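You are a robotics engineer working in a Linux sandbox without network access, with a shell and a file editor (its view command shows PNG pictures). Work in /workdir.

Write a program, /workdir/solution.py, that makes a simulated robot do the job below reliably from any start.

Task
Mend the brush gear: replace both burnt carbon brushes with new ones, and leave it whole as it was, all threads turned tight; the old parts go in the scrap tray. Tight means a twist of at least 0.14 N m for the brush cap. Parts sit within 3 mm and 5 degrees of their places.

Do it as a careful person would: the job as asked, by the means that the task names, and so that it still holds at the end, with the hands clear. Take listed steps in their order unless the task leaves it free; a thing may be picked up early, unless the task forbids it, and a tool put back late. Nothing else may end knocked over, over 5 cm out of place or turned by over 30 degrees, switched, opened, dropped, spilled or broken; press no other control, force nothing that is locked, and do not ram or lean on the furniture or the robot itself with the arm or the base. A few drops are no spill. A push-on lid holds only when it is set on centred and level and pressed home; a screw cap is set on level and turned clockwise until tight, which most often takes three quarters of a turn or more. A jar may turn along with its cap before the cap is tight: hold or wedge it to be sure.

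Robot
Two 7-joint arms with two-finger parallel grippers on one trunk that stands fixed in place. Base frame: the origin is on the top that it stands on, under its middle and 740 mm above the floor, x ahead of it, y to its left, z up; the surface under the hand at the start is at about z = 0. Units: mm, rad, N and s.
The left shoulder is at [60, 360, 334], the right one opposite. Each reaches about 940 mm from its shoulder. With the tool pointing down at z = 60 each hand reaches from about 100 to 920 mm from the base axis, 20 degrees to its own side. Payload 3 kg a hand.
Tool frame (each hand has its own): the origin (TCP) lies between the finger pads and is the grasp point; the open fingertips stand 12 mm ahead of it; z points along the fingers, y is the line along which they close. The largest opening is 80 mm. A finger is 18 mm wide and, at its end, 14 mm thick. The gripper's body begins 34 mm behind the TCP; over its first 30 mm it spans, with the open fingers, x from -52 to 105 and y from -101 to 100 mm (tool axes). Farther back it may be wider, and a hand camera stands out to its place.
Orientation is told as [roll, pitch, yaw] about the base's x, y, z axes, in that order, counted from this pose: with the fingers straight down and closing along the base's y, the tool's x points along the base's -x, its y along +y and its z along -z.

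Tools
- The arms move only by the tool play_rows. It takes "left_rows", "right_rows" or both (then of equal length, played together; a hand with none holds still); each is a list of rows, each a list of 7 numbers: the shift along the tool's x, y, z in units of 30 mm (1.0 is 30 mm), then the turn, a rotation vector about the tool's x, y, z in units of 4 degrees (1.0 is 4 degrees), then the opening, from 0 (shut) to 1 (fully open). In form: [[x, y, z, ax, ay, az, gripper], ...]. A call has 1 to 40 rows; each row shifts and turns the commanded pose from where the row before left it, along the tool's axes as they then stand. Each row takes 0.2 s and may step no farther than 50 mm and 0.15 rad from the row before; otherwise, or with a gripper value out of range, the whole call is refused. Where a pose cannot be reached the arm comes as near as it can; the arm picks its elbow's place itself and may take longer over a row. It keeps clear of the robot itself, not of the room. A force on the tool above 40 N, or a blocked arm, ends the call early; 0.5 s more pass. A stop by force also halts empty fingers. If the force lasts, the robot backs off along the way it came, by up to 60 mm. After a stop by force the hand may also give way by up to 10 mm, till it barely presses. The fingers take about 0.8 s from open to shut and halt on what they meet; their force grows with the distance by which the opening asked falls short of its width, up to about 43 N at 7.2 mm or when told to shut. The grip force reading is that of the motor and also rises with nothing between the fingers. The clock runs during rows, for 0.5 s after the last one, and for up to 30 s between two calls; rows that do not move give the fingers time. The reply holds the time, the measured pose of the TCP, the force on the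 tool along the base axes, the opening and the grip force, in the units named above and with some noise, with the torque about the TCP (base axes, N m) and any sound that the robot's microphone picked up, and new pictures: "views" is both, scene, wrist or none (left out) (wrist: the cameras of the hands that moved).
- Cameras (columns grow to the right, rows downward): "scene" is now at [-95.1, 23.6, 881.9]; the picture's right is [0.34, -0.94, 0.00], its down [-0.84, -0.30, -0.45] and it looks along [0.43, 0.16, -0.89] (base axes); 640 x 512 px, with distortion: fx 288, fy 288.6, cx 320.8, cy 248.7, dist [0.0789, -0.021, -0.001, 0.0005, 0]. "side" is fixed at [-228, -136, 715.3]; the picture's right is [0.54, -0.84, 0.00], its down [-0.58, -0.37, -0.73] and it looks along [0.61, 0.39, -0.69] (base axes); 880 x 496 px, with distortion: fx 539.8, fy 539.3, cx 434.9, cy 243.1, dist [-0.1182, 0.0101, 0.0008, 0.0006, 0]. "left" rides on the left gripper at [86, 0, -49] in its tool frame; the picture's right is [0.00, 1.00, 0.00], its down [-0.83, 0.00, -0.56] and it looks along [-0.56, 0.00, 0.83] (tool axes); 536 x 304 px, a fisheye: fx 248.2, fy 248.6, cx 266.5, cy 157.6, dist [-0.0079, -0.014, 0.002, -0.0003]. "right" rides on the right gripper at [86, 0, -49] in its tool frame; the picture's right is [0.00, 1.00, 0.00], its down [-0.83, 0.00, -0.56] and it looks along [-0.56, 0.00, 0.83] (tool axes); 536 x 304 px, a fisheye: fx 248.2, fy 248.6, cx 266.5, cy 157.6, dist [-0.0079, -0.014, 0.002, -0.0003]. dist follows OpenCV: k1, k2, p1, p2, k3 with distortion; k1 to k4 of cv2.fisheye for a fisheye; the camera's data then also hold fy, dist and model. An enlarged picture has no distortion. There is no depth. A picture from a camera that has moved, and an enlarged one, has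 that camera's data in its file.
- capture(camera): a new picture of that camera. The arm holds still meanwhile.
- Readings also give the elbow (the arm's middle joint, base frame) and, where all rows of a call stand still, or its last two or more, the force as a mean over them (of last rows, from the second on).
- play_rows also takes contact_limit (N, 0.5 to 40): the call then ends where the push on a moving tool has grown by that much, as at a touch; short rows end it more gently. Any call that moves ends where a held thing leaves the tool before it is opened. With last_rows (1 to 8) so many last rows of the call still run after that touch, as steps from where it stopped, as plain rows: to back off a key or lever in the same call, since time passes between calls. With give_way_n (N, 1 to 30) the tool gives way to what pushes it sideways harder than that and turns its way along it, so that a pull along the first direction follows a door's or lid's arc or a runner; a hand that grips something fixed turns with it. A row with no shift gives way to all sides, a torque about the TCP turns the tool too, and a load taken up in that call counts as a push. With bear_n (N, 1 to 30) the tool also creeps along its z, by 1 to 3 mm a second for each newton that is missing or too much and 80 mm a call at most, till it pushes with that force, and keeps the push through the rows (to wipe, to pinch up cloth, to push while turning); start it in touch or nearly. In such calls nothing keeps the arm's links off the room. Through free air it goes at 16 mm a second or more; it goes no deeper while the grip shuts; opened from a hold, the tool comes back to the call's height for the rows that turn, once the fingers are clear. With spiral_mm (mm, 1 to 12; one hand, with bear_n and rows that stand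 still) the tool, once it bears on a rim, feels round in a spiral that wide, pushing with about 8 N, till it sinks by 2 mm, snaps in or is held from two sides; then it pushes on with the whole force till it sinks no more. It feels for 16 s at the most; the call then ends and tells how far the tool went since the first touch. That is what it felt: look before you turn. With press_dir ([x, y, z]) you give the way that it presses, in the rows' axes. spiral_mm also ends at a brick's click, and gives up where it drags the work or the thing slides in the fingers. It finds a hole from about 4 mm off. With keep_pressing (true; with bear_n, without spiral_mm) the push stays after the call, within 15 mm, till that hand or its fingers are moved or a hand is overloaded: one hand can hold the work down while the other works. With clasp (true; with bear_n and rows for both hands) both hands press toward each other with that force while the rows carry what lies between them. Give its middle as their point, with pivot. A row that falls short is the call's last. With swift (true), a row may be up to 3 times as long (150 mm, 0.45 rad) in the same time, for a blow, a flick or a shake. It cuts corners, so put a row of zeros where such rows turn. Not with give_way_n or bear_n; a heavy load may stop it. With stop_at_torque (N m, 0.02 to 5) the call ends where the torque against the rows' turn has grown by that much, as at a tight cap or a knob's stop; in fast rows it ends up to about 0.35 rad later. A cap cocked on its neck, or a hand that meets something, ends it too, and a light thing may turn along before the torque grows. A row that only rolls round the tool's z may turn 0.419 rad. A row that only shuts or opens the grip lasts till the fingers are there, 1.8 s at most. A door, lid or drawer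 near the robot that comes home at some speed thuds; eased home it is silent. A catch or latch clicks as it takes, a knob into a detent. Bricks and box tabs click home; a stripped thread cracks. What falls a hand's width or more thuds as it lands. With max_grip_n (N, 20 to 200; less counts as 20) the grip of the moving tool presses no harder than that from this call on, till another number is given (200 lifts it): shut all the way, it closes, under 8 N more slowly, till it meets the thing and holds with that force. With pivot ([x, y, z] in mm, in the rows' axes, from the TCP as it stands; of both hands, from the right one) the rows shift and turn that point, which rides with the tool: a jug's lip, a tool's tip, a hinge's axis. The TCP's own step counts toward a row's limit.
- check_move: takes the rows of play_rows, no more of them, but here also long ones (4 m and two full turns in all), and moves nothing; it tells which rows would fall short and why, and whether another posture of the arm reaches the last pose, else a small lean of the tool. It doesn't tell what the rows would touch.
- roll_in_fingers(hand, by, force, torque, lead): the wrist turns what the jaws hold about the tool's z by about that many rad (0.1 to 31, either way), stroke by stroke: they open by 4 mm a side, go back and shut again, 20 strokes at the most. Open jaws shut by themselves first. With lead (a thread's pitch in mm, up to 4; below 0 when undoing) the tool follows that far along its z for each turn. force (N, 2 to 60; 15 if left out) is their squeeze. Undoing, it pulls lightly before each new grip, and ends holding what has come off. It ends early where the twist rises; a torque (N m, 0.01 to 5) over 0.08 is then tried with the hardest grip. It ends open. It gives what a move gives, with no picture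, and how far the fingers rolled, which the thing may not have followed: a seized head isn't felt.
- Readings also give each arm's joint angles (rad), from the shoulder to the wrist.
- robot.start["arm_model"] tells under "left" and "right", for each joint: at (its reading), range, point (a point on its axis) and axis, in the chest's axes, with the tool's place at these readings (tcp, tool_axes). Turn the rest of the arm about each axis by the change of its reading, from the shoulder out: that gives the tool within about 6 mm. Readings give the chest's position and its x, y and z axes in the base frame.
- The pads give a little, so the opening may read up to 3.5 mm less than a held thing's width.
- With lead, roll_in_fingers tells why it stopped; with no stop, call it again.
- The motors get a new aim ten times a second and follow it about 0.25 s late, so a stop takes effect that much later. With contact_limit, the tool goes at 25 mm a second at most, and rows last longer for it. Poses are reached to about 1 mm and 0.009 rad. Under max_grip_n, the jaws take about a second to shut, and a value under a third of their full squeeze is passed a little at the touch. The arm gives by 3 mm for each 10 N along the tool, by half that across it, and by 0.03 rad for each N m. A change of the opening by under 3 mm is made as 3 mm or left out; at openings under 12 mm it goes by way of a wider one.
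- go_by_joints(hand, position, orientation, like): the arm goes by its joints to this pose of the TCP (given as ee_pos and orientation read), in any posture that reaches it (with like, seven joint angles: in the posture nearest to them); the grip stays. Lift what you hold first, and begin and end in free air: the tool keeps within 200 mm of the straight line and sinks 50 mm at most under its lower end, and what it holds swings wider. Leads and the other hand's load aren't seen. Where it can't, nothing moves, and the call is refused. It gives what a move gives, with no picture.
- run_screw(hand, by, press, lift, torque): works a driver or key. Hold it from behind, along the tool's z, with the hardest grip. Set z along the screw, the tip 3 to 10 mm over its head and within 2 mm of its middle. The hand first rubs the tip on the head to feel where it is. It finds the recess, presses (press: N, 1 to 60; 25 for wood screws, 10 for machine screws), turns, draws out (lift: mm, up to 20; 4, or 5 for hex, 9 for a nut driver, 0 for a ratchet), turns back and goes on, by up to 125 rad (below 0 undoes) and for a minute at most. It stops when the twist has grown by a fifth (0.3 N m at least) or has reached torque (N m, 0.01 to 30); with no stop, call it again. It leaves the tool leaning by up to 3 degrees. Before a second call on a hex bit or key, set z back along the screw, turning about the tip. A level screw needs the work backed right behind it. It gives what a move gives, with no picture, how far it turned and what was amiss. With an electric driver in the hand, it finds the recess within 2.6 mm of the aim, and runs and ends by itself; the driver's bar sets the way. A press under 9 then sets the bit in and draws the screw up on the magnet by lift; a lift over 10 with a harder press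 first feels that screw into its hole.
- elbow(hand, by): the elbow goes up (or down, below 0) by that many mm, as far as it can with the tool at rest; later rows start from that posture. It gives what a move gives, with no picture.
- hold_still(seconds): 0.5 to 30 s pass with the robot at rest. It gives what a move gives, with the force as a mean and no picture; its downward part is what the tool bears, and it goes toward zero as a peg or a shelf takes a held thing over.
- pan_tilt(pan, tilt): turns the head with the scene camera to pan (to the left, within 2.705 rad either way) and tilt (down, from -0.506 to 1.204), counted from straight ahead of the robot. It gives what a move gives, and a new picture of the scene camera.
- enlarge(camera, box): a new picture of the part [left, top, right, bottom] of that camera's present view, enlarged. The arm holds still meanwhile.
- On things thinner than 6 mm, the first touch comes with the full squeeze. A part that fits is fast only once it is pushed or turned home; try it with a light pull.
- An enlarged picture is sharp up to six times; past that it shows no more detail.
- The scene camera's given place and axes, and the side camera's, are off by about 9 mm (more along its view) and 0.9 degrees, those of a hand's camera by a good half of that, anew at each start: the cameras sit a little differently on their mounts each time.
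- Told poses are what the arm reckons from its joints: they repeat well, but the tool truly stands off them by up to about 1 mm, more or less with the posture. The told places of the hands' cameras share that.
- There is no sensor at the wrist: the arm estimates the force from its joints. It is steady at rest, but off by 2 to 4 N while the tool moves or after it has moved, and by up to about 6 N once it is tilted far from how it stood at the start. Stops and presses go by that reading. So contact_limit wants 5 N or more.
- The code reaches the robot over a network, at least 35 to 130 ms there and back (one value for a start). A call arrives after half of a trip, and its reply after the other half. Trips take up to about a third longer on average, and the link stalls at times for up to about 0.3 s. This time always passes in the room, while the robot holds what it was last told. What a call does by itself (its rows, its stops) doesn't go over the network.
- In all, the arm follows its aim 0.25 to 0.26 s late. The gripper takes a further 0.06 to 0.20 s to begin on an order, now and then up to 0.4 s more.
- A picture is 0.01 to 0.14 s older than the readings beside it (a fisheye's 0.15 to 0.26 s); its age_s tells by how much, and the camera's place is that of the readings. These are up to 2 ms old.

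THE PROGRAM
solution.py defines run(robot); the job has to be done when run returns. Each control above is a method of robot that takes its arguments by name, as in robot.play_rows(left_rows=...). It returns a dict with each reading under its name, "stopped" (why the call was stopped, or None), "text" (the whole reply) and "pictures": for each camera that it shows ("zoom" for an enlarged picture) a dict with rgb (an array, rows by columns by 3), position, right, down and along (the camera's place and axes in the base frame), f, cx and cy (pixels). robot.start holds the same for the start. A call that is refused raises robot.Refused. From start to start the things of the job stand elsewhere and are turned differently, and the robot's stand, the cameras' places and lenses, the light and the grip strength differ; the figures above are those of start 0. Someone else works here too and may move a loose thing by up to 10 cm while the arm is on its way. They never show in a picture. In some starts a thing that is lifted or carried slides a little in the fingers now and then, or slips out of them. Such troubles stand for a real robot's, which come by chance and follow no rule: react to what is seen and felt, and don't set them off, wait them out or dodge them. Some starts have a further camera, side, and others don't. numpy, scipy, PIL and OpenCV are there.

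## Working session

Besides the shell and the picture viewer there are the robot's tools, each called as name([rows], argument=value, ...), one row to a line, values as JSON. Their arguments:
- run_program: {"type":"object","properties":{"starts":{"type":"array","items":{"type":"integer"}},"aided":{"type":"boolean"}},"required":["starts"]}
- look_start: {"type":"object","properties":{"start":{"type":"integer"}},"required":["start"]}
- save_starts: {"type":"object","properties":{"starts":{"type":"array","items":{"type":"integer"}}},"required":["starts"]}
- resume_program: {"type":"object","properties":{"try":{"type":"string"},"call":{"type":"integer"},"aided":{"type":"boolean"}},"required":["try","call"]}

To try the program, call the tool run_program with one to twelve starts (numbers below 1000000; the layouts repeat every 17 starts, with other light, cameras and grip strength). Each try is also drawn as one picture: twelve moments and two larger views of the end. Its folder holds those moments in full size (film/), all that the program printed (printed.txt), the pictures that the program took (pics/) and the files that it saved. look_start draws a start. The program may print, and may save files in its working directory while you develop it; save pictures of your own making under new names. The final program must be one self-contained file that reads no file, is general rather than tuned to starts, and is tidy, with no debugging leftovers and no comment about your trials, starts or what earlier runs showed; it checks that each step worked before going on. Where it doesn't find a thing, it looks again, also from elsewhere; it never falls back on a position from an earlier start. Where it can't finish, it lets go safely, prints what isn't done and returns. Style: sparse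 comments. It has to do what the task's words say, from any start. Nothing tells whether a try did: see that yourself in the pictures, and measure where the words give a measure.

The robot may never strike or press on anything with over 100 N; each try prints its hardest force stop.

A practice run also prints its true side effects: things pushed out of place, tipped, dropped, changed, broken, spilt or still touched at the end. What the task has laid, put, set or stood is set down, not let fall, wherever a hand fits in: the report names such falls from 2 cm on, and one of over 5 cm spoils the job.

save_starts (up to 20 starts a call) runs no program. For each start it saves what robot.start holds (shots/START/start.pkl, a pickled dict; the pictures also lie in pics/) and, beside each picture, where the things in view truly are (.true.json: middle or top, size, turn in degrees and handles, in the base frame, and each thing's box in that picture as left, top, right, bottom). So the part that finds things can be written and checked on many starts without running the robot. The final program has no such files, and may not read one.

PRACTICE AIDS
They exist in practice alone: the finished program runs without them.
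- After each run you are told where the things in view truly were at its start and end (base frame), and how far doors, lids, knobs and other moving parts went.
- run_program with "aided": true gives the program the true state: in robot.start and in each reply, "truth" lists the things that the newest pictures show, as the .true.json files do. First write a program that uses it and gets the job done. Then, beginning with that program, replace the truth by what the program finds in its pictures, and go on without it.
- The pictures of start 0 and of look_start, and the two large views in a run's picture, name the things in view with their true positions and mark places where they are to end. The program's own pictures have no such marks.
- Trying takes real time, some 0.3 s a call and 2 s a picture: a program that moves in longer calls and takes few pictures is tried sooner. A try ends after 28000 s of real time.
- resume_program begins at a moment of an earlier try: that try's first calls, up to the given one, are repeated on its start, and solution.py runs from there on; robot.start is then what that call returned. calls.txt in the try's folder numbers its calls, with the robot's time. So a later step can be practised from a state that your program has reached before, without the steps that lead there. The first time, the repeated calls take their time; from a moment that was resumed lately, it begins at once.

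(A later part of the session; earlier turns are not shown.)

```bash
cd /workdir && cat dev/geo.py dev/fit.py dev/shapes.py dev/coarse.py dev/calib.py
```

```text
import contextlib
import copy
import functools
import math
import re

import cv2
import numpy as np
from scipy.optimize import least_squares
from scipy.spatial.transform import Rotation

UP = np.array([0.0, 0.0, 1.0])
DOWN0 = np.diag([-1.0, 1.0, -1.0])
rad = math.radians


def rotvec(v):
    return cv2.Rodrigues(np.asarray(v, float))[0]


def rot_z(a):
    return rotvec([0, 0, a])


def vec(*xyz):
    return np.array(xyz, float)


def wrap(a, period=2 * math.pi):
    return (a + period / 2) % period - period / 2


def ramp(x, zero, one):
    return np.clip((x - zero) / (one - zero), 0, 1)


class Pose:
    def __init__(self, p, R):
        self.p, self.R = np.array(p, float), np.array(R, float)

    def __call__(self, pts):
        return np.asarray(pts, float) @ self.R.T + self.p

    def __mul__(self, other):
        return Pose(self(other.p), self.R @ other.R)

    def local(self, pts):
        return (np.asarray(pts, float) - self.p) @ self.R

    def inv(self):
        return Pose(-self.R.T @ self.p, self.R.T)

    def moved(self, shift):
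        return Pose(self.p + shift, self.R)

    @property
    def yaw(self):
        return math.atan2(self.R[1, 0], self.R[0, 0])


def flat(x, y, z, yaw):
    return Pose((x, y, z), rot_z(yaw))


def camera_pose(pic):
    axes = np.column_stack([pic["right"], pic["down"], pic["along"]])
    return Pose(pic["position"], Rotation.from_matrix(axes).as_matrix())


class View:
    """An enlarged picture with its camera; `mount` is how the camera sits off its told place."""

    def __init__(self, pic, mount=None):
        self.pic = pic
        self.told, self.f, self.c = camera_pose(pic), pic["f"], vec(pic["cx"], pic["cy"])
        self.mount = np.zeros(6) if mount is None else mount
        self.soft = cv2.GaussianBlur(np.asarray(pic["rgb"], np.float32), (0, 0), 0.9) + 2
        self.h, self.w = self.soft.shape[:2]
        self.clear = np.pad(np.ones((self.h - 4, self.w - 4), np.float32), 2)
        level = cv2.GaussianBlur(self.soft.mean(-1), (0, 0), 3)[..., None] + 0.2 * np.median(self.soft)
        self.slope = np.dstack([np.gradient(self.soft, axis=1), np.gradient(self.soft, axis=0)]) / level
        self.depth, self.colour, self.levels = np.full((self.h, self.w), 1e4, np.float32), {}, {1: self}
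        self.grain = max(0.006, np.percentile(np.linalg.norm(self.slope[..., :3], axis=-1), 45))

    def coarser(self, scale):
        """The same view with about `scale` times as many pixels a side."""
        k = 2 ** -round(-math.log2(min(scale, 1)))
        if k not in self.levels:
            def shrink(img, how=cv2.INTER_AREA):
                return cv2.resize(img, None, fx=k, fy=k, interpolation=how)

            cx, cy = (self.c + 0.5) * k - 0.5
            small = View({**self.pic, "rgb": shrink(self.pic["rgb"]), "f": self.f * k, "cx": cx, "cy": cy}, self.mount)
            small.told = self.told
            small.clear *= shrink(self.clear) > 0.99
            small.depth = shrink(self.depth, cv2.INTER_NEAREST)
            small.colour = {name: shrink(img) for name, img in self.colour.items()}
            self.levels[k] = small
        return self.levels[k]

    @property
    def pose(self):
        return self.told * Pose(self.mount[:3], rotvec(self.mount[3:]))

    def project(self, pts, pose=None):
        q = (pose or self.pose).local(pts)
        return np.clip(q[..., :2] / np.maximum(q[..., 2:], 1e-3) * self.f + self.c, -1e4, 1e4)

    def shows(self, pts):
        """Pixels of some points, and whether neither a finger nor a known thing hides them."""
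        px = self.project(pts)
        return px, (sample(self.clear, px) > 0.99) & (self.pose.local(pts)[..., 2] < sample(self.depth, px) + 4)

    def cover(self, pts):
        hull = cv2.convexHull(self.project(pts).astype(np.int32))
        cv2.fillConvexPoly(self.clear, hull, 0)
        cv2.polylines(self.clear, [hull], True, 0, 5)


def sample(img, px, how=cv2.INTER_LINEAR):
    shape = px.shape[:-1]
    m = px.reshape(-1, 2).astype(np.float32)
    pad = 1024 - len(m) % 1024
    m = np.vstack([m, np.zeros((pad, 2), np.float32)]).reshape(-1, 1024, 2)
    out = cv2.remap(img, m, None, how, borderMode=cv2.BORDER_REPLICATE)
    out = out.reshape(-1, *img.shape[2:])
    return out[:len(out) - pad].reshape(*shape, *img.shape[2:])


def grid(x0, x1, y0, y1, step, z):
    x, y = np.meshgrid(np.arange(x0, x1, step), np.arange(y0, y1, step), indexing="ij")
    return np.stack([x, y, np.full(x.shape, z)], -1).astype(float)


class Prism:
    """A convex upright solid; `edges` names those that a picture shows, `colour` how its faces look."""

    def __init__(self, corners, z0, z1, edges="top side foot", colour=None, step=3.0):
        a = np.column_stack([corners, np.zeros(len(corners))])
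        b = np.roll(a, -1, 0)
        length = np.linalg.norm(b - a, axis=1)
        along = (b - a) / length[:, None]
        out = np.cross(along, UP)
        self.normals = np.vstack([out, UP, -UP])
        self.offsets = np.r_[(out * a).sum(1), z1, -z0]
        self.corners = np.vstack([a + z0 * UP, a + z1 * UP])
        sharp = "crease" in edges
        rim, post = UP * (not sharp), UP * (not sharp or len(a) > 8)
        marks = []
        for i in range(len(a)):
            for t in spread(length[i], step):
                if "top" in edges:
                    marks.append([a[i] + t * along[i] + z1 * UP, along[i], UP, out[i], rim])
                if "foot" in edges:
                    marks.append([a[i] + t * along[i] + z0 * UP, along[i], -UP, out[i], rim])
            if "side" in edges:
                marks += [[a[i] + (z0 + t) * UP, UP, out[i - 1], out[i], post] for t in spread(z1 - z0, step)]
        self.marks = np.array(marks).reshape(-1, 5, 3)
        self.colour = colour
        middle = a.mean(0)
        skin = [(a[i] + t * along[i] + (z0 + h) * UP, out[i])
                for i in range(len(a)) for t in spread(length[i], 2 * step) for h in spread(z1 - z0, 2 * step)]
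        skin += [(middle + k * (p - middle) + z * UP, way)
                 for p in a for k in (0.3, 0.6) for z, way in ((z0, -UP), (z1, UP))]
        self.skin = np.array(skin)

    def hides(self, pts, eye):
        room = self.offsets - 0.4 - pts @ self.normals.T
        rate = (eye - pts) @ self.normals.T
        t = room / np.where(np.abs(rate) < 1e-9, 1e-9, rate)
        return np.where(rate < 0, t, 0).max(1) < np.where(rate >= 0, t, 1).min(1)


def spread(length, step):
    count = max(1, round(length / step))
    return (np.arange(count) + 0.5) * length / count


def block(x0, x1, y0, y1, z0, z1, *more):
    return Prism([(x0, y0), (x1, y0), (x1, y1), (x0, y1)], z0, z1, *more)


def drum(x, radius, z0, z1, *more):
    a = np.radians(np.arange(0, 360, 7.5))
    return Prism(np.column_stack([x + radius * np.cos(a), radius * np.sin(a)]), z0, z1, *more)


def facing(marks, eye):
    ray = eye - marks[:, 0]
    one, two = (ray * marks[:, 2]).sum(-1) > 0, (ray * marks[:, 3]).sum(-1) > 0
    return np.where(marks[:, 4, 2] > 0, one ^ two, one | two)


def outline(view, shape, pose):
    """The edge points of a shape that a view shows: points, pixels, normals and pixels per mm."""
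    eye = pose.local(view.pose.p)
    marks = np.vstack([part.marks for part in shape])
    marks = marks[facing(marks, eye)]
    for part in shape:
        marks = marks[~part.hides(marks[:, 0], eye)]
    px, ok = view.shows(pose(marks[:, 0]))
    way = view.project(pose(marks[:, 0] + 0.2 * marks[:, 1])) - px
    normal = way[:, ::-1] * [1, -1] / (np.linalg.norm(way, axis=1, keepdims=True) + 1e-9)
    scale = view.f / np.linalg.norm(marks[:, 0] - eye, axis=1)
    return marks[ok, 0], px[ok], normal[ok], scale[ok]


def faces(view, shape, part, pose):
    eye = pose.local(view.pose.p)
    pts, normal = part.skin[:, 0], part.skin[:, 1]
    pts = pts[((eye - pts) * normal).sum(1) > 0.2 * np.linalg.norm(eye - pts, axis=1)]
    for other in shape:
        pts = pts[~other.hides(pts, eye)]
    return pts


def edge_strength(view, px, normal):
    """Relative change of colour across the given normals."""
    slope = sample(view.slope, px)
    across = slope[..., :3] * normal[..., :1] + slope[..., 3:] * normal[..., 1:]
    return np.linalg.norm(across, axis=-1)


def find_edges(view, px, normal, span):
    steps = np.linspace(-1, 1, 25)
    way = normal[:, None] * (span[:, None] * steps)[..., None]
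    side = normal[:, None, ::-1] * [1, -1]
    strength = np.mean([edge_strength(view, px[:, None] + way + k * side, normal[:, None]) for k in (-1.5, 0, 1.5)], 0)
    peak = (strength[:, 1:-1] >= strength[:, :-2]) & (strength[:, 1:-1] > strength[:, 2:])
    best = (np.sqrt(strength[:, 1:-1]) * peak * np.exp(-0.7 * steps[1:-1] ** 2)).argmax(1) + 1
    a, b, c = (strength[np.arange(len(px)), best + k] for k in (-1, 0, 1))
    at = steps[best] + np.clip(0.5 * (a - c) / np.minimum(a - 2 * b + c, -1e-9), -0.5, 0.5) * (steps[1] - steps[0])
    return px + normal * (at * span)[:, None], np.clip(b / (4 * view.grain) - 0.5, 0, 1) * peak.any(1)


def nudged(pose, change):
    return Pose(pose.p + change[:3], rotvec(change[3:]) @ pose.R)


ON_TABLE = vec(30, 30, 0, 0, 0, 0.5)
SNUG, SLID = vec(1, 0.7, 1.5, 0, 0.004, 0), vec(5, 0.7, 8, 0, 0.15, 0)
SEATED = vec(0.5, 0.5, 6, 0, 0, 0)
FREE = vec(10, 10, 10, 0.15, 0.15, 0.15)


def fit(views, shape, pose, freedom=ON_TABLE, span=3.0, mount=None):
    """Moves a shape's edges onto those in the views; returns its pose and the share that matches."""
    prior = np.r_[freedom, vec(6, 6, 6, 0.012, 0.012, 0.012) * (mount is not None)]
    free = np.flatnonzero(prior)
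    x = np.r_[np.zeros(6), np.zeros(6) if mount is None else mount]
    share = 0.0
    for reach in span * vec(1, 1, 0.7, 0.5, 0.35, 0.25, 0.2):
        found = []
        for view in views:
            pts, px, normal, scale = outline(view, shape, nudged(pose, x[:6]))
            if len(pts) > 3:
                wide = np.maximum(reach * scale, 2.5)
                found.append((view, pts, normal, wide, *find_edges(view, px, normal, wide)))
        if not found:
            return pose, 0.0

        def misses(x):
            at = nudged(pose, x[:6])
            own = Pose(x[6:9], rotvec(x[9:]))
            return np.concatenate([((v.project(at(pts), None if mount is None else v.told * own) - to) * n).sum(1)
                                   for v, pts, n, _, to, _ in found])

        wide, trust = (np.concatenate([f[k] for f in found]) for k in (3, 5))
        miss = misses(x)
        slope = np.column_stack([(misses(x + 1e-3 * prior * (np.arange(12) == k)) - miss) * 1e3 for k in free])
        move = np.zeros(len(free))
        for _ in range(5):
            left = miss + slope @ move
            weight = trust / (1 + (left / (0.3 * wide)) ** 2) ** 2 / wide ** 2
            move = -np.linalg.solve(slope.T @ (slope * weight[:, None]) + np.eye(len(free)),
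                                    slope.T @ (weight * miss) + x[free] / prior[free])
        x[free] += move * prior[free]
        if mount is not None:
            mount[:] = x[6:]
        share = np.mean(trust * (np.abs(left) < 0.5 * wide))
    return nudged(pose, x[:6]), share


class Kind:
    """A sort of loose thing: its parts, how it can rest, and where and across which widths it is held."""

    def __init__(self, name, shape, rests, period, step, hold=0.0, widths=()):
        self.name, self.shape, self.rests, self.period, self.step = name, shape, rests, period, step
        self.hold, self.widths = hold, widths
        self.corners = np.vstack([part.corners for part in shape])
        self.skin = np.vstack([self.corners] + [part.skin[:, 0] for part in shape])
        self.size = np.linalg.norm(np.ptp(self.corners, axis=0)) / 2
        self.round = period[0] == 0

    def resting(self, x, y, floor, yaw, rest=np.eye(3)):
        R = rot_z(yaw) @ rest
        return Pose((x, y, floor - (self.corners @ R[2]).min()), R)


ALL, HALF, FULL = "top side foot crease", math.pi, 2 * math.pi
ON_END, ON_FACE, ON_EDGE, ON_HEAD = np.eye(3), rotvec([0, HALF / 2, 0]), rotvec([HALF / 2, 0, 0]), rotvec([HALF, 0, 0])

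# The gear's frame lies on the table under the middle of the guard; x points away from the rotor.
PLATE = (-213.6, 115.3, -59.2, 55.3)
PLATE_TOP, DECK_TOP, NECK_TOP, TRAY_FLOOR = 8.0, 74.0, 88.0, 4.0
HOLDERS, BRUSH_SEAT, CAP_SEAT, CAP_LEAD = (35.0, -35.0), 81.0, 94.0, 2.0
FRAME = [block(*PLATE, 0, PLATE_TOP), block(-63.5, 63.5, -54.6, 27.8, 65, DECK_TOP),
         block(-210, -63, -28, 28, 8, 70, ""), block(63, 99, -20, 20, 8, 64, ""), block(-56, 56, -50, 20, 8, 65, "")]
HOLDER = [drum(0, 18.5, DECK_TOP, 80, "top crease"), drum(0, 14.5, 80, NECK_TOP, "top"),
          block(-6.5, 6.5, -10.5, 10.5, NECK_TOP - 1, NECK_TOP, "top crease", None, 1.0)]

GUARD = Kind("guard", [block(-58.5, 58.5, -23.5, 23.5, DECK_TOP, 112.8, ALL, "brass"), block(-20, 20, -7, 7, 112, 134, "")],
             [ON_END], (HALF,), 3, 129, (None, 13.4))
CAP = Kind("brush cap", [drum(0, 18.8, -14, 11.5, "top side foot", "dark"), drum(0, 17, 11.5, 14, "top crease")],
           [ON_END], (0,), 2, 6, (37, 37))
NEW = Kind("new brush", [block(-6, 6, -10, 10, -23, 20.6, "top side foot", "dark"), block(-6, 6, -10, 10, 20.6, 23, ALL, "brass", 2)],
           [ON_END, ON_FACE, ON_EDGE], (HALF, FULL, FULL), 1.5, 21, (11.8, 19.8))
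BURNT = Kind("burnt brush", [block(-6, 6, -10, 10, -23, 20.6, "top side foot", "rust"), block(-6, 6, -10, 10, 20.6, 23)],
             [ON_END, ON_FACE, ON_EDGE], (HALF, HALF, HALF), 1.5, 21, (11.8, 19.8))
WALLS = [(-64, 64, 47, 49), (-64, 64, -49, -47), (67, 69, -44, 44), (-69, -67, -44, 44)]
TRAY = Kind("scrap tray", [block(-66, 66, -46, 46, 0, TRAY_FLOOR, "foot", "red", 6)]
            + [block(*wall, TRAY_FLOOR, 30, "top", None, 6) for wall in WALLS], [ON_END], (HALF,), 4)
GEAR = FRAME + GUARD.shape


def stamp(votes, step, half, turns):
    """How well a rectangle covers the votes round each cell of a grid at its best turn, and that turn."""
    gap = max(step, 0.35 * min(half))
    count = math.ceil((np.hypot(*half) + 4 * gap) / step)
    cells = grid(-count, count + 1, -count, count + 1, 1, 0) * step
    scores = []
    for a in turns:
        out = (np.abs(cells @ rot_z(a))[..., :2] - half).max(-1)
        core, ring = out < 0, (out > gap) & (out < 3.5 * gap)
        scores.append(cv2.filter2D(votes.astype(np.float32), -1, core / core.sum() - ring / ring.sum()))
    return np.max(scores, 0), turns[np.argmax(scores, 0)]


def yellowness(rgb):
    r, g, b = np.moveaxis(rgb, -1, 0)
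    return ramp(np.log(g / b), 0.45, 0.75) * ramp(np.log(r / g), 0.55, 0.4) * (r > 0.9 * g)


def spot_gear(view, near=None):
    """Rough pose of the gear from its yellow guard: x points away from the rotor."""
    if near is None:
        pts, turns = grid(0, 900, -500, 700, 4, 112), np.arange(0, math.pi, rad(5))
    else:
        pts, turns = grid(-140, 141, -140, 141, 4, 105) + near.p, near.yaw + np.radians(np.arange(-8, 9, 2))
    px, seen = view.shows(pts)
    score, yaw = stamp(sample(yellowness(view.soft), px) * seen, 4, (58, 24), turns)
    best = np.unravel_index(score.argmax(), score.shape)
    if score[best] < 0.55:
        return None
    poses = [flat(*pts[best][:2], 0, yaw[best] + turn) for turn in ((0, math.pi) if near is None else (0,))]
    rotor = grid(-200, -120, -40, 41, 8, 10)
    return min(poses, key=lambda g: np.median(sample(view.soft.mean(-1), view.project(g(rotor)))))


def calibrate(ring, others, mount, rough):
    """Finds the gear and, in `mount`, the camera's error; `ring` are views that differ by a roll of the hand."""
    seen = []
    for view in ring:
        start = spot_gear(view, rough)
        if start is not None:
            pose, share = fit([view.coarser(0.5)], GEAR, start, FREE, 9)
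            pose, share = fit([view], GEAR, pose, FREE, 3)
            if share > 0.5:
                seen.append((view, pose))
    if len(seen) < 3:
        return None
    pts = np.vstack([part.corners for part in GEAR[1:]])

    def misses(x):
        gear, own = flat(x[0], x[1], 0, x[2]), Pose(x[3:6], rotvec(x[6:]))
        return np.r_[np.ravel([view.project(gear(pts), view.told * own) - view.project(pose(pts)) for view, pose in seen]),
                     x[3:6] / 6, x[6:] / 0.01]

    x = least_squares(misses, np.r_[rough.p[:2], rough.yaw, mount], loss="soft_l1", x_scale="jac").x
    mount[:] = x[3:]
    gear, _ = fit(ring + others, GEAR, flat(x[0], x[1], 0, x[2]), vec(5, 5, 0, 0, 0, 0.05), 5, mount)
    gear, share = fit(ring, GEAR, gear, vec(5, 5, 0, 0.001, 0.001, 0), 2.5, mount)
    return flat(*gear.p, gear.yaw) if share > 0.5 else None
```

```bash
cd /workdir && cat dev/sight.py dev/room.py dev/dbg.py dev/dbg_end.py
```

```text
LIKELY, SURE = 0.22, 0.5


def hues(rgb, tint):
    """Brightness, redness and yellowness as against the table top."""
    c = rgb / tint.astype(np.float32)
    return c.mean(-1), np.log(c[..., 0] / c[..., 1]), np.log(c[..., 1] / c[..., 2])


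def paint(view, tint):
    light, red, yellow = hues(view.soft, tint)
    view.colour = {
        "dark": ramp(light, 0.8, 0.62) * ramp(abs(red), 0.2, 0.12) * ramp(yellow, 0.15, 0.03),
        "brass": np.maximum(ramp(yellow, 0.1, 0.3), ramp(view.soft[..., 0], 235, 250)),
        "red": ramp(red, 0.18, 0.3) * ramp(yellow, 0.1, 0.0),
        "rust": ramp(red, 0.1, 0.2) * ramp(red, 0.7, 0.55) * ramp(yellow, 0.35, 0.2),
    }


def bare_table(view, tint):
    light, red, yellow = hues(cv2.GaussianBlur(view.soft, (0, 0), 1.5), tint)
    slope = np.linalg.norm(view.slope, axis=-1)
    even = (slope < max(0.035, 4.5 * view.grain)) & (light > 0.45) & (abs(red) < 0.1) & (abs(yellow - 0.03) < 0.15)
    even = cv2.morphologyEx((even * view.clear).astype(np.uint8), cv2.MORPH_OPEN, np.ones((3, 3)))
    _, label = cv2.connectedComponents(even, connectivity=4)
    area = np.bincount(label.ravel())
    keep = (area > 400) & (np.bincount(label.ravel(), yellow.ravel()) > -0.085 * area)
    keep[0] = False
    return cv2.morphologyEx(keep[label].astype(np.uint8), cv2.MORPH_CLOSE, np.ones((3, 3))) > 0


def depth_of(view, solids, grow=0.0):
    """For each pixel, the depth of the nearest of some (shape, pose) pairs."""
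    depth = np.full((view.h, view.w), 1e4, np.float32)
    for shape, pose in solids:
        eye = pose.inv() * view.pose
        for part in shape:
            px = view.project(pose(part.corners))
            (x0, y0), (x1, y1) = np.clip([px.min(0) - 30, px.max(0) + 30], 0, [view.w, view.h]).astype(int)
            rays = np.dstack([(grid(x0, x1, y0, y1, 1, 0)[..., :2] - view.c) / view.f, np.ones((x1 - x0, y1 - y0))])
            keep = slice(None) if len(part.normals) < 12 else np.r_[:len(part.normals) - 2:4, -2, -1]
            rate = (rays @ (part.normals[keep] @ eye.R).T).astype(np.float32)
            t = (part.offsets + grow - part.normals @ eye.p)[keep].astype(np.float32) / np.where(rate == 0, 1e-9, rate)
            enter, leave = np.where(rate < 0, t, 0).max(-1), np.where(rate >= 0, t, 1e4).min(-1)
            depth[y0:y1, x0:x1] = np.minimum(depth[y0:y1, x0:x1], np.where(enter < leave, enter, 1e4).T)
    return depth


def likeness(view, kind, pose, shifts):
    """How well a view shows a thing at each shift of its pose, and how much of it would be in sight."""
    pts, _, normal, _ = outline(view, kind.shape, pose)
    if len(pts) < 8:
        return np.zeros(len(shifts)), np.zeros(len(shifts))
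    px, seen = view.shows(pose(pts) + shifts[:, None])
    edges = (ramp(edge_strength(view, px, normal), view.grain, view.grain + 0.1) * seen).sum(1) / (seen.sum(1) + 4)
    score = edges
    for part in kind.shape:
        if part.colour:
            px, part_seen = view.shows(pose(faces(view, kind.shape, part, pose)) + shifts[:, None])
            share = ((sample(view.colour[part.colour], px) * part_seen).sum(1) + 0.5) / (part_seen.sum(1) + 1)
            mere_stripe = part is not kind.shape[0] and pose.R[2, 2] < 0.5
            score = score * (0.5 + 0.5 * share if mere_stripe else share)
    return score, seen.mean(1) * min(1.0, len(pts) / len(kind.shape[0].marks) * 3)


def rate(views, kind, pose, shifts=np.zeros((1, 3))):
    score, weight = np.array([likeness(view, kind, pose, shifts) for view in views]).transpose(1, 0, 2)
    return (score * weight ** 2).sum(0) / ((weight ** 2).sum(0) + 0.1)


def seeds(views, kind, rest, pts, off_plate):
    """For each cell of a grid, how much the views agree that a thing rests there."""
    def votes(colour, heights):
        total, count = 0, 0.3 * len(heights)
        for z in heights:
            for view in views:
                px, seen = view.shows(pts + z * UP)
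                total, count = total + sample(view.colour[colour], px) * seen, count + seen
        return total / count

    pose = kind.resting(0, 0, 0, 0, kind.rests[rest])
    score, half, colours = 1.0, np.zeros(2), set()
    for part in kind.shape:
        box = pose(part.corners)
        if part.colour and np.hypot(*box.mean(0)[:2]) < 5:
            low, high = box[:, 2].min(), box[:, 2].max()
            score = score * votes(part.colour, [high] if high - low < 5 else low + (high - low) * vec(0.3, 0.8))
            half, colours = np.maximum(half, np.ptp(box, axis=0)[:2] / 2), colours | {part.colour}
    if colours == {"dark"}:
        score = score * off_plate
    return stamp(score, 2 * kind.step, half, np.arange(0, math.pi, rad(15)))[0]


def match(views, kind, at, floor, span, rests=None):
    """The best resting pose of a thing within `span` of a place, and its score."""
    def sharpness(view):
        _, seen = view.shows(at + np.outer([floor + 10, floor + 45], UP))
        return seen.any() * view.f / np.linalg.norm(view.pose.p - at)

    views = sorted((view for view in views if sharpness(view) > 0), key=sharpness, reverse=True)[:4]
    if not views:
        return None, 0.0
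    coarse = [view.coarser(1.6 / kind.step / sharpness(view)) for view in views[:3]]
    shifts = grid(-span, span + 0.1, -span, span + 0.1, kind.step, 0).reshape(-1, 3)
    tries = []
    for rest in range(len(kind.rests)) if rests is None else rests:
        reach = np.linalg.norm((kind.corners @ kind.rests[rest].T)[:, :2], axis=1).max()
        options = []
        for yaw in np.arange(0, max(kind.period[rest], 0.01), min(rad(15), 3.5 * kind.step / reach)):
            pose = kind.resting(at[0], at[1], floor, yaw, kind.rests[rest])
            score = rate(coarse, kind, pose, shifts)
            options.append((score.max(), pose.moved(shifts[score.argmax()])))
        tries += sorted(options, key=lambda o: -o[0])[:2]
    top = max(score for score, _ in tries)
    poses = [fit(views, kind.shape, pose, span=2 * kind.step)[0] for score, pose in tries if score >= 0.7 * top]
    return max(((pose, rate(views, kind, pose)[0]) for pose in poses), key=lambda found: found[1])


def search(views, kind, room, middle, radius, count):
    """Where the views may show `count` things of a kind: poses with their scores, the likeliest first."""
    pts = grid(-radius, radius, -radius, radius, 2 * kind.step, 0) + vec(middle[0], middle[1], 0)
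    pts[..., 2] = room.floor(pts)
    off_plate = ~room.on_plate(pts, 12) | (pts[..., 2] > PLATE_TOP)
    possible = room.bound[tuple(np.moveaxis(room.index(pts), -1, 0))] < 120
    for other in room.things:
        if other.kind is kind and other.pose is not None:
            possible &= np.linalg.norm((pts - other.pose.p)[..., :2], axis=-1) > kind.size
    found = []
    for rest in range(len(kind.rests)):
        if sum(score > SURE for _, score in found) >= count:
            break
        hint = seeds(views, kind, rest, pts, off_plate) * possible
        for _ in range(3 + 2 * count):
            for pose, score in found:
                hint[np.linalg.norm((pts - pose.p)[..., :2], axis=-1) < kind.size * (score > SURE)] = 0
            cell = np.unravel_index(hint.argmax(), hint.shape)
            if hint[cell] < 0.15 or sum(score > SURE for _, score in found) >= count:
                break
            at = pts[cell]
            pose, score = match(views, kind, at * [1, 1, 0], at[2], 0.45 * kind.size, [rest])
            trace_seed(kind, rest, at, hint[cell], pose, score)
            hint[np.linalg.norm(pts - at, axis=-1) < 0.7 * kind.size] = 0
            if score > LIKELY:
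                found.append((pose, score))
    best = []
    for pose, score in sorted(found, key=lambda f: -f[1]):
        if all(np.linalg.norm((pose.p - other.p)[:2]) > 0.8 * kind.size for other, _ in best):
            best.append((pose, score))
    return best[:count + 2]


def in_hand(view, kind, grip):
    """A held thing's pose in a view given in the tool's frame, and whether it has slid from `grip`."""
    coarse = [view.coarser(130 / view.f)]
    shifts = grid(-12, 13, -12, 13, 1, 0)[..., [0, 2, 1]].reshape(-1, 3)
    poses = [Pose((0, 0, 0), rotvec([0, rad(a), 0])) * grip for a in sorted(range(-24, 25, 3), key=abs)]
    scores = np.array([rate(coarse, kind, pose, shifts) for pose in poses])
    turn, shift = np.unravel_index(scores.argmax(), scores.shape)
    stayed = scores[:1, np.linalg.norm(shifts, axis=1) < 1.5].max()
    trace_hand(stayed, scores.max())
    if scores.max() < 1.3 * stayed + 0.03:
        return fit([view], kind.shape, grip, SNUG, 2)[0], False
    return fit([view], kind.shape, poses[turn].moved(shifts[shift]), SNUG, 2)[0], True


CELL, TALL, LOW, LEAFLET_SLOPE = 3.0, 400.0, 34.0, 1.85
LEVELS = (300, 260, 220, 190, 160, 130, 110, 90, 75, 60, 50, 40, 32, 25, 18, 12, 6, 0)
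PALM = np.array([(x, y, z) for x, z in ((-53, -46), (-40, -42), (-27, -36), (-14, -34), (0, -34), (14, -34), (27, -36), (40, -40))
                 for y in np.linspace(-100, 100, 18)]
                + [(x, y, z) for x, z in ((55, -38), (70, -41), (86, -44), (100, -52)) for y in range(-30, 31, 12)]
                + [(r * math.cos(a), r * math.sin(a), z) for r, z in ((65, -110), (65, -180), (90, -260))
                   for a in np.radians(np.arange(0, 360, 20))], float)
TIP = np.array([(x, y, z) for x in range(-9, 10, 3)
                for y, z in ((0, 12), (4, 12), (7, 12), (10, 12), (14, 12), (15, 2), (18, -9), (30, -20), (45, -32))], float)


class Thing:
    """A loose thing: where it rests (None while it is held or lost), and its seat in the gear if it has one."""

    def __init__(self, kind, pose, seat=None):
        self.kind, self.pose, self.seat = kind, pose, seat

    @property
    def seated(self):
        return self.seat is not None and (abs(self.pose.p - self.seat.p) < (6, 6, 15)).all()


class Room:
    """The gear, the loose things of the job, and a bound on the height of everything else."""

    def __init__(self, gear, tint):
        self.gear, self.tint, self.things = gear, tint, []
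        self.holders = [gear * flat(u, 0, 0, 0) for u in HOLDERS]
        self.cells = grid(-200, 950, -500, 800, CELL, 0)
        # What is not seen counts as tall behind the gear, where the leaflets stand.
        self.bound = np.where(gear.local(self.cells)[..., 1] < PLATE[2], TALL, LOW).astype(np.float32)
        self.bound[self.on_plate(self.cells, 4)] = 0

    def add(self, kind, pose, seat=None):
        self.things.append(Thing(kind, pose, seat))
        return self.things[-1]

    def on_plate(self, pts, grow=0.0):
        return over(FRAME[0], self.gear, pts, grow)

    def floor(self, pts):
        """The height at which a thing would rest."""
        floor = np.maximum(PLATE_TOP * self.on_plate(pts), DECK_TOP * over(FRAME[1], self.gear, pts))
        for tray in self.things:
            if tray.kind is TRAY and tray.pose is not None:
                floor = np.maximum(floor, TRAY_FLOOR * over(TRAY.shape[0], tray.pose, pts))
        return floor

    def solids(self, but=None):
        loose = [(t.kind.shape, t.pose) for t in self.things if t.pose is not None and t is not but]
        return [(FRAME, self.gear)] + [(HOLDER, pose) for pose in self.holders] + loose

    def prepare(self, views, but=None):
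        """Marks in each view its colours and what the known things hide."""
        for view in views:
            paint(view, self.tint)
            view.depth, view.levels = depth_of(view, self.solids(but)), {1: view}
        return views

    def carve(self, view):
        """Lowers the bound wherever the view sees through to the bare table or to a known thing."""
        free = depth_of(view, self.solids(), 2.5)
        free[free > 9e3] = 0
        small = [(t.kind.shape, t.pose) for t in self.things if t.pose is not None and t.kind.size < 35 and t.pose.p[2] < 40]
        free[bare_table(view, self.tint) | (depth_of(view, small, 5) < 9e3)] = 1e4
        free = cv2.erode(free * view.clear, np.ones((2, 2)))
        cells = np.nonzero(self.bound > 0)
        pts, low = self.cells[cells], self.bound[cells]
        for z in LEVELS:
            left = np.flatnonzero(low > z)
            at = pts[left] + z * UP
            far = view.pose.local(at)[:, 2]
            low[left[(far > 20) & (far < 900) & (far < sample(free, view.project(at), cv2.INTER_NEAREST))]] = z
        self.bound[cells] = low

    def trim_leaflet(self):
        """Finds the foot of the leaflet that leans back behind the gear, and bounds the heights by its slope."""
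        at = self.gear.local(self.cells)[..., :2]
        near = (abs(at - (130, -175)) < (200, 110)).all(-1)
        lines = []
        for a in np.radians(np.arange(-24, 25)):
            back = (at - (130, 0)) @ vec(math.sin(a), -math.cos(a))
            row = (back[near] / CELL).astype(int).clip(0)
            bare = np.bincount(row, self.bound[near] == 0) / np.maximum(np.bincount(row), 100)
            edge = np.correlate(bare, np.r_[np.full(4, 1 / 4), np.full(8, -1 / 8)])
            lines.append((edge.max(), back - (edge.argmax() + 4) * CELL))
        edge, back = max(lines, key=lambda line: line[0])
        if edge > 0.6:
            card = np.where(at[..., 0] < 340, np.maximum(LOW, LEAFLET_SLOPE * (back + 6)), TALL)
            self.bound = np.minimum(self.bound, card).astype(np.float32)

    def index(self, pts):
        at = np.round((pts[..., :2] - self.cells[0, 0, :2]) / CELL).astype(np.int32)
        return np.clip(at, 0, np.array(self.bound.shape) - 1)

    def heights(self, but=None):
        top = self.bound.copy()
        for shape, pose in self.solids(but):
            for part in shape:
                box, layer = pose(part.corners), np.zeros_like(top)
                cv2.fillConvexPoly(layer, cv2.convexHull(self.index(box)[:, ::-1].astype(np.int32)), float(box[:, 2].max()))
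                top = np.maximum(top, layer)
        return top

    def gauge(self, opening, load=None, but=None, margin=0):
        """A function that tells how far the hand and its load are above everything at a goal."""
        top = self.heights(but)
        tips = np.vstack([(TIP + [0, opening / 2, 0]) * [1, side, 1] for side in (-1, 1)])
        sets = [(tips, margin), (PALM, margin + 7)] + ([] if load is None else [(load, margin + 3)])
        sets = [(pts, cv2.dilate(top, disc(grow))) for pts, grow in sets]

        def gap(goal):
            pose = tool(goal)
            return min((at[:, 2] - under[tuple(self.index(at).T)]).min() for pts, under in sets for at in [pose(pts)])

        return gap

    def open_places(self):
        """Places on the bare table, and the room round each."""
        room = cv2.distanceTransform((self.heights() < 1).astype(np.uint8), cv2.DIST_L2, 5)[::4, ::4] * CELL
        return self.cells[::4, ::4][room > 0], room[room > 0]


def over(part, pose, pts, grow=0.0):
    at = pose.local(pts)[..., :2]
    return ((at > part.corners.min(0)[:2] - grow) & (at < part.corners.max(0)[:2] + grow)).all(-1)


def disc(radius):
    return cv2.getStructuringElement(cv2.MORPH_ELLIPSE, (2 * round(radius / CELL) + 1,) * 2)


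np.set_printoptions(suppress=True, precision=1, linewidth=200)
VERBOSE = True
LOGF = open('log.txt', 'w')
TRUTH = []


def log(*a):
    print(*a, file=LOGF, flush=True)


def extra(rep):
    t = rep['text'].split('\n')
    return [l for l in t if not l.startswith(('left_', 'right_', 'chest', 'head', 'time', 'stops so far', 'right joints', 'left joints'))]


def trace(arm, rows, options):
    h = arm.here
    log(f"  t{arm.reply['time']:.1f} n{len(rows)} p{arm.at.p} y{math.degrees(h[3]):.1f} p{math.degrees(h[4]):.1f} w{arm.width} f{arm.force} tz{arm.torque[2]} e{arm.elbow.round()}", options or '', *[e.replace('; the commanded pose is now the measured one', '').split('; the commanded pose now')[0] for e in extra(arm.reply)])


def pstr(pose):
    return f"{pose.p} yaw{math.degrees(pose.yaw):.1f} z{(pose.R[:, 2] * 100).round()}"


NAMES = {'guard': 'brush guard', 'new brush': 'new carbon brush', 'burnt brush': 'burnt carbon brush'}


def tstr(job, kind, p):
    ts = [t for t in job.arm.truth if t['name'] == NAMES.get(kind.name, kind.name) and 'centre' in t]
    if not ts: return ''
    t = min(ts, key=lambda t: np.linalg.norm(vec(*t['centre'])[:2] - p[:2]))
    return f"TRUE {t['centre']} yaw{t['yaw']} tilt{t['tilt']}"


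def trace_seed(kind, rest, at, m, pose, score):
    log(f'    seed {kind.name} {rest}@{at[0]:.0f},{at[1]:.0f}:{m:.2f}>{score:.2f}')


def trace_glance(job, kind, pose, found, score):
    log('GLANCE', job.arm.pic_no, kind.name, pstr(pose), '->', found and pstr(found), f'{score:.2f}', tstr(job, kind, pose.p))
    keep('glance', job, kind=kind.name, pose=(pose.p, pose.R))


def trace_pose(what, job, kind, pose):
    log(what.upper(), kind.name, pstr(pose), tstr(job, kind, pose.p), job.arm.mount * [1, 1, 1, 1e3, 1e3, 1e3] if what == 'gear' else '')
    if what in ('lost', 'found'): print(what, kind.name, pstr(pose), job.arm.reply['time']); keep(what, job, kind=kind.name)


HAND = [0, 0]


def trace_hand(a, b):
    HAND[:] = a, b


def trace_note(*a):
    log('NOTE', *a)
    if a[0] in ('LOST', 'MISS'): print(*a)


def trace_short(goals, short):
    if short: log('    short', [(g[:3].round().tolist(), round(math.degrees(g[3])), round(math.degrees(g[4]))) for g in goals[-1:]], short[:130])


def trace_error():
    import traceback
    log(traceback.format_exc())


def trace_grip(job, grip, slid):
    d = Rotation.from_matrix(grip.R @ job.grip.R.T).as_rotvec(degrees=True)[1]
    log('GRIP', job.arm.pic_no, job.held.kind.name, job.grip.p, '->', grip.p - job.grip.p, f'{d:.1f} {HAND[0]:.2f} {HAND[1]:.2f}', 'SLID' * slid, pstr(job.arm.at * grip), tstr(job, job.held.kind, job.arm.at.p))
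    if slid: print('slid', job.held.kind.name, job.arm.reply['time'])
    keep('grip', job, kind=job.held.kind.name)


def trace_sits(job, thing, pose, share, score):
    log('SITS', job.arm.pic_no, thing.kind.name, pose.p - thing.pose.p, f'{share:.2f} {score:.2f}', pose.p, tstr(job, thing.kind, pose.p))
    keep('sits', job, kind=thing.kind.name)


def keep(what, job, **more):
    import pickle
    P = lambda p: None if p is None else (p.p, p.R)
    r = job.room
    d = dict(what=what, call=CALLS[0], at=P(job.arm.at), width=job.arm.width, mount=job.arm.mount, grip=P(job.grip), truth=job.arm.truth, **more)
    if r is not None:
        d.update(gear=P(r.gear), tint=r.tint, things=[(t.kind.name, P(t.pose)) for t in r.things])
        if what == 'step' and 'guard' in more['name']: d['bound'] = r.bound.astype(np.int16)
    with open('keep.pkl', 'ab') as f: pickle.dump(d, f)


def trace_holder(job, k, holder, share):
    log('HOLDER', k, (holder.p - job.room.holders[k].p) @ job.arm.axes, f'{share:.2f}')


def trace_step(job, name):
    log('STEP', name, job.arm.reply['time'], 'call', CALLS[0])
    keep('step', job, name=name)
    if name == 'end': print('end', job.arm.reply['time'])


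CALLS = [0]


class Counting:
    def __init__(self, robot):
        self._r = robot

    def __getattr__(self, name):
        f = getattr(self._r, name)
        if name in ('start', 'Refused'): return f
        def call(**k):
            CALLS[0] += 1
            r = f(**k)
            if name == 'enlarge':
                Arm.truth = r.get('truth', []); Arm.pic_no = CALLS[0]
            return r
        return call


Arm.truth = []


_run = run


def run(robot):
    try:
        _run(Counting(robot))
    except Exception:
        import traceback
        log(traceback.format_exc()); print(traceback.format_exc().strip().split('\n')[-1])
```

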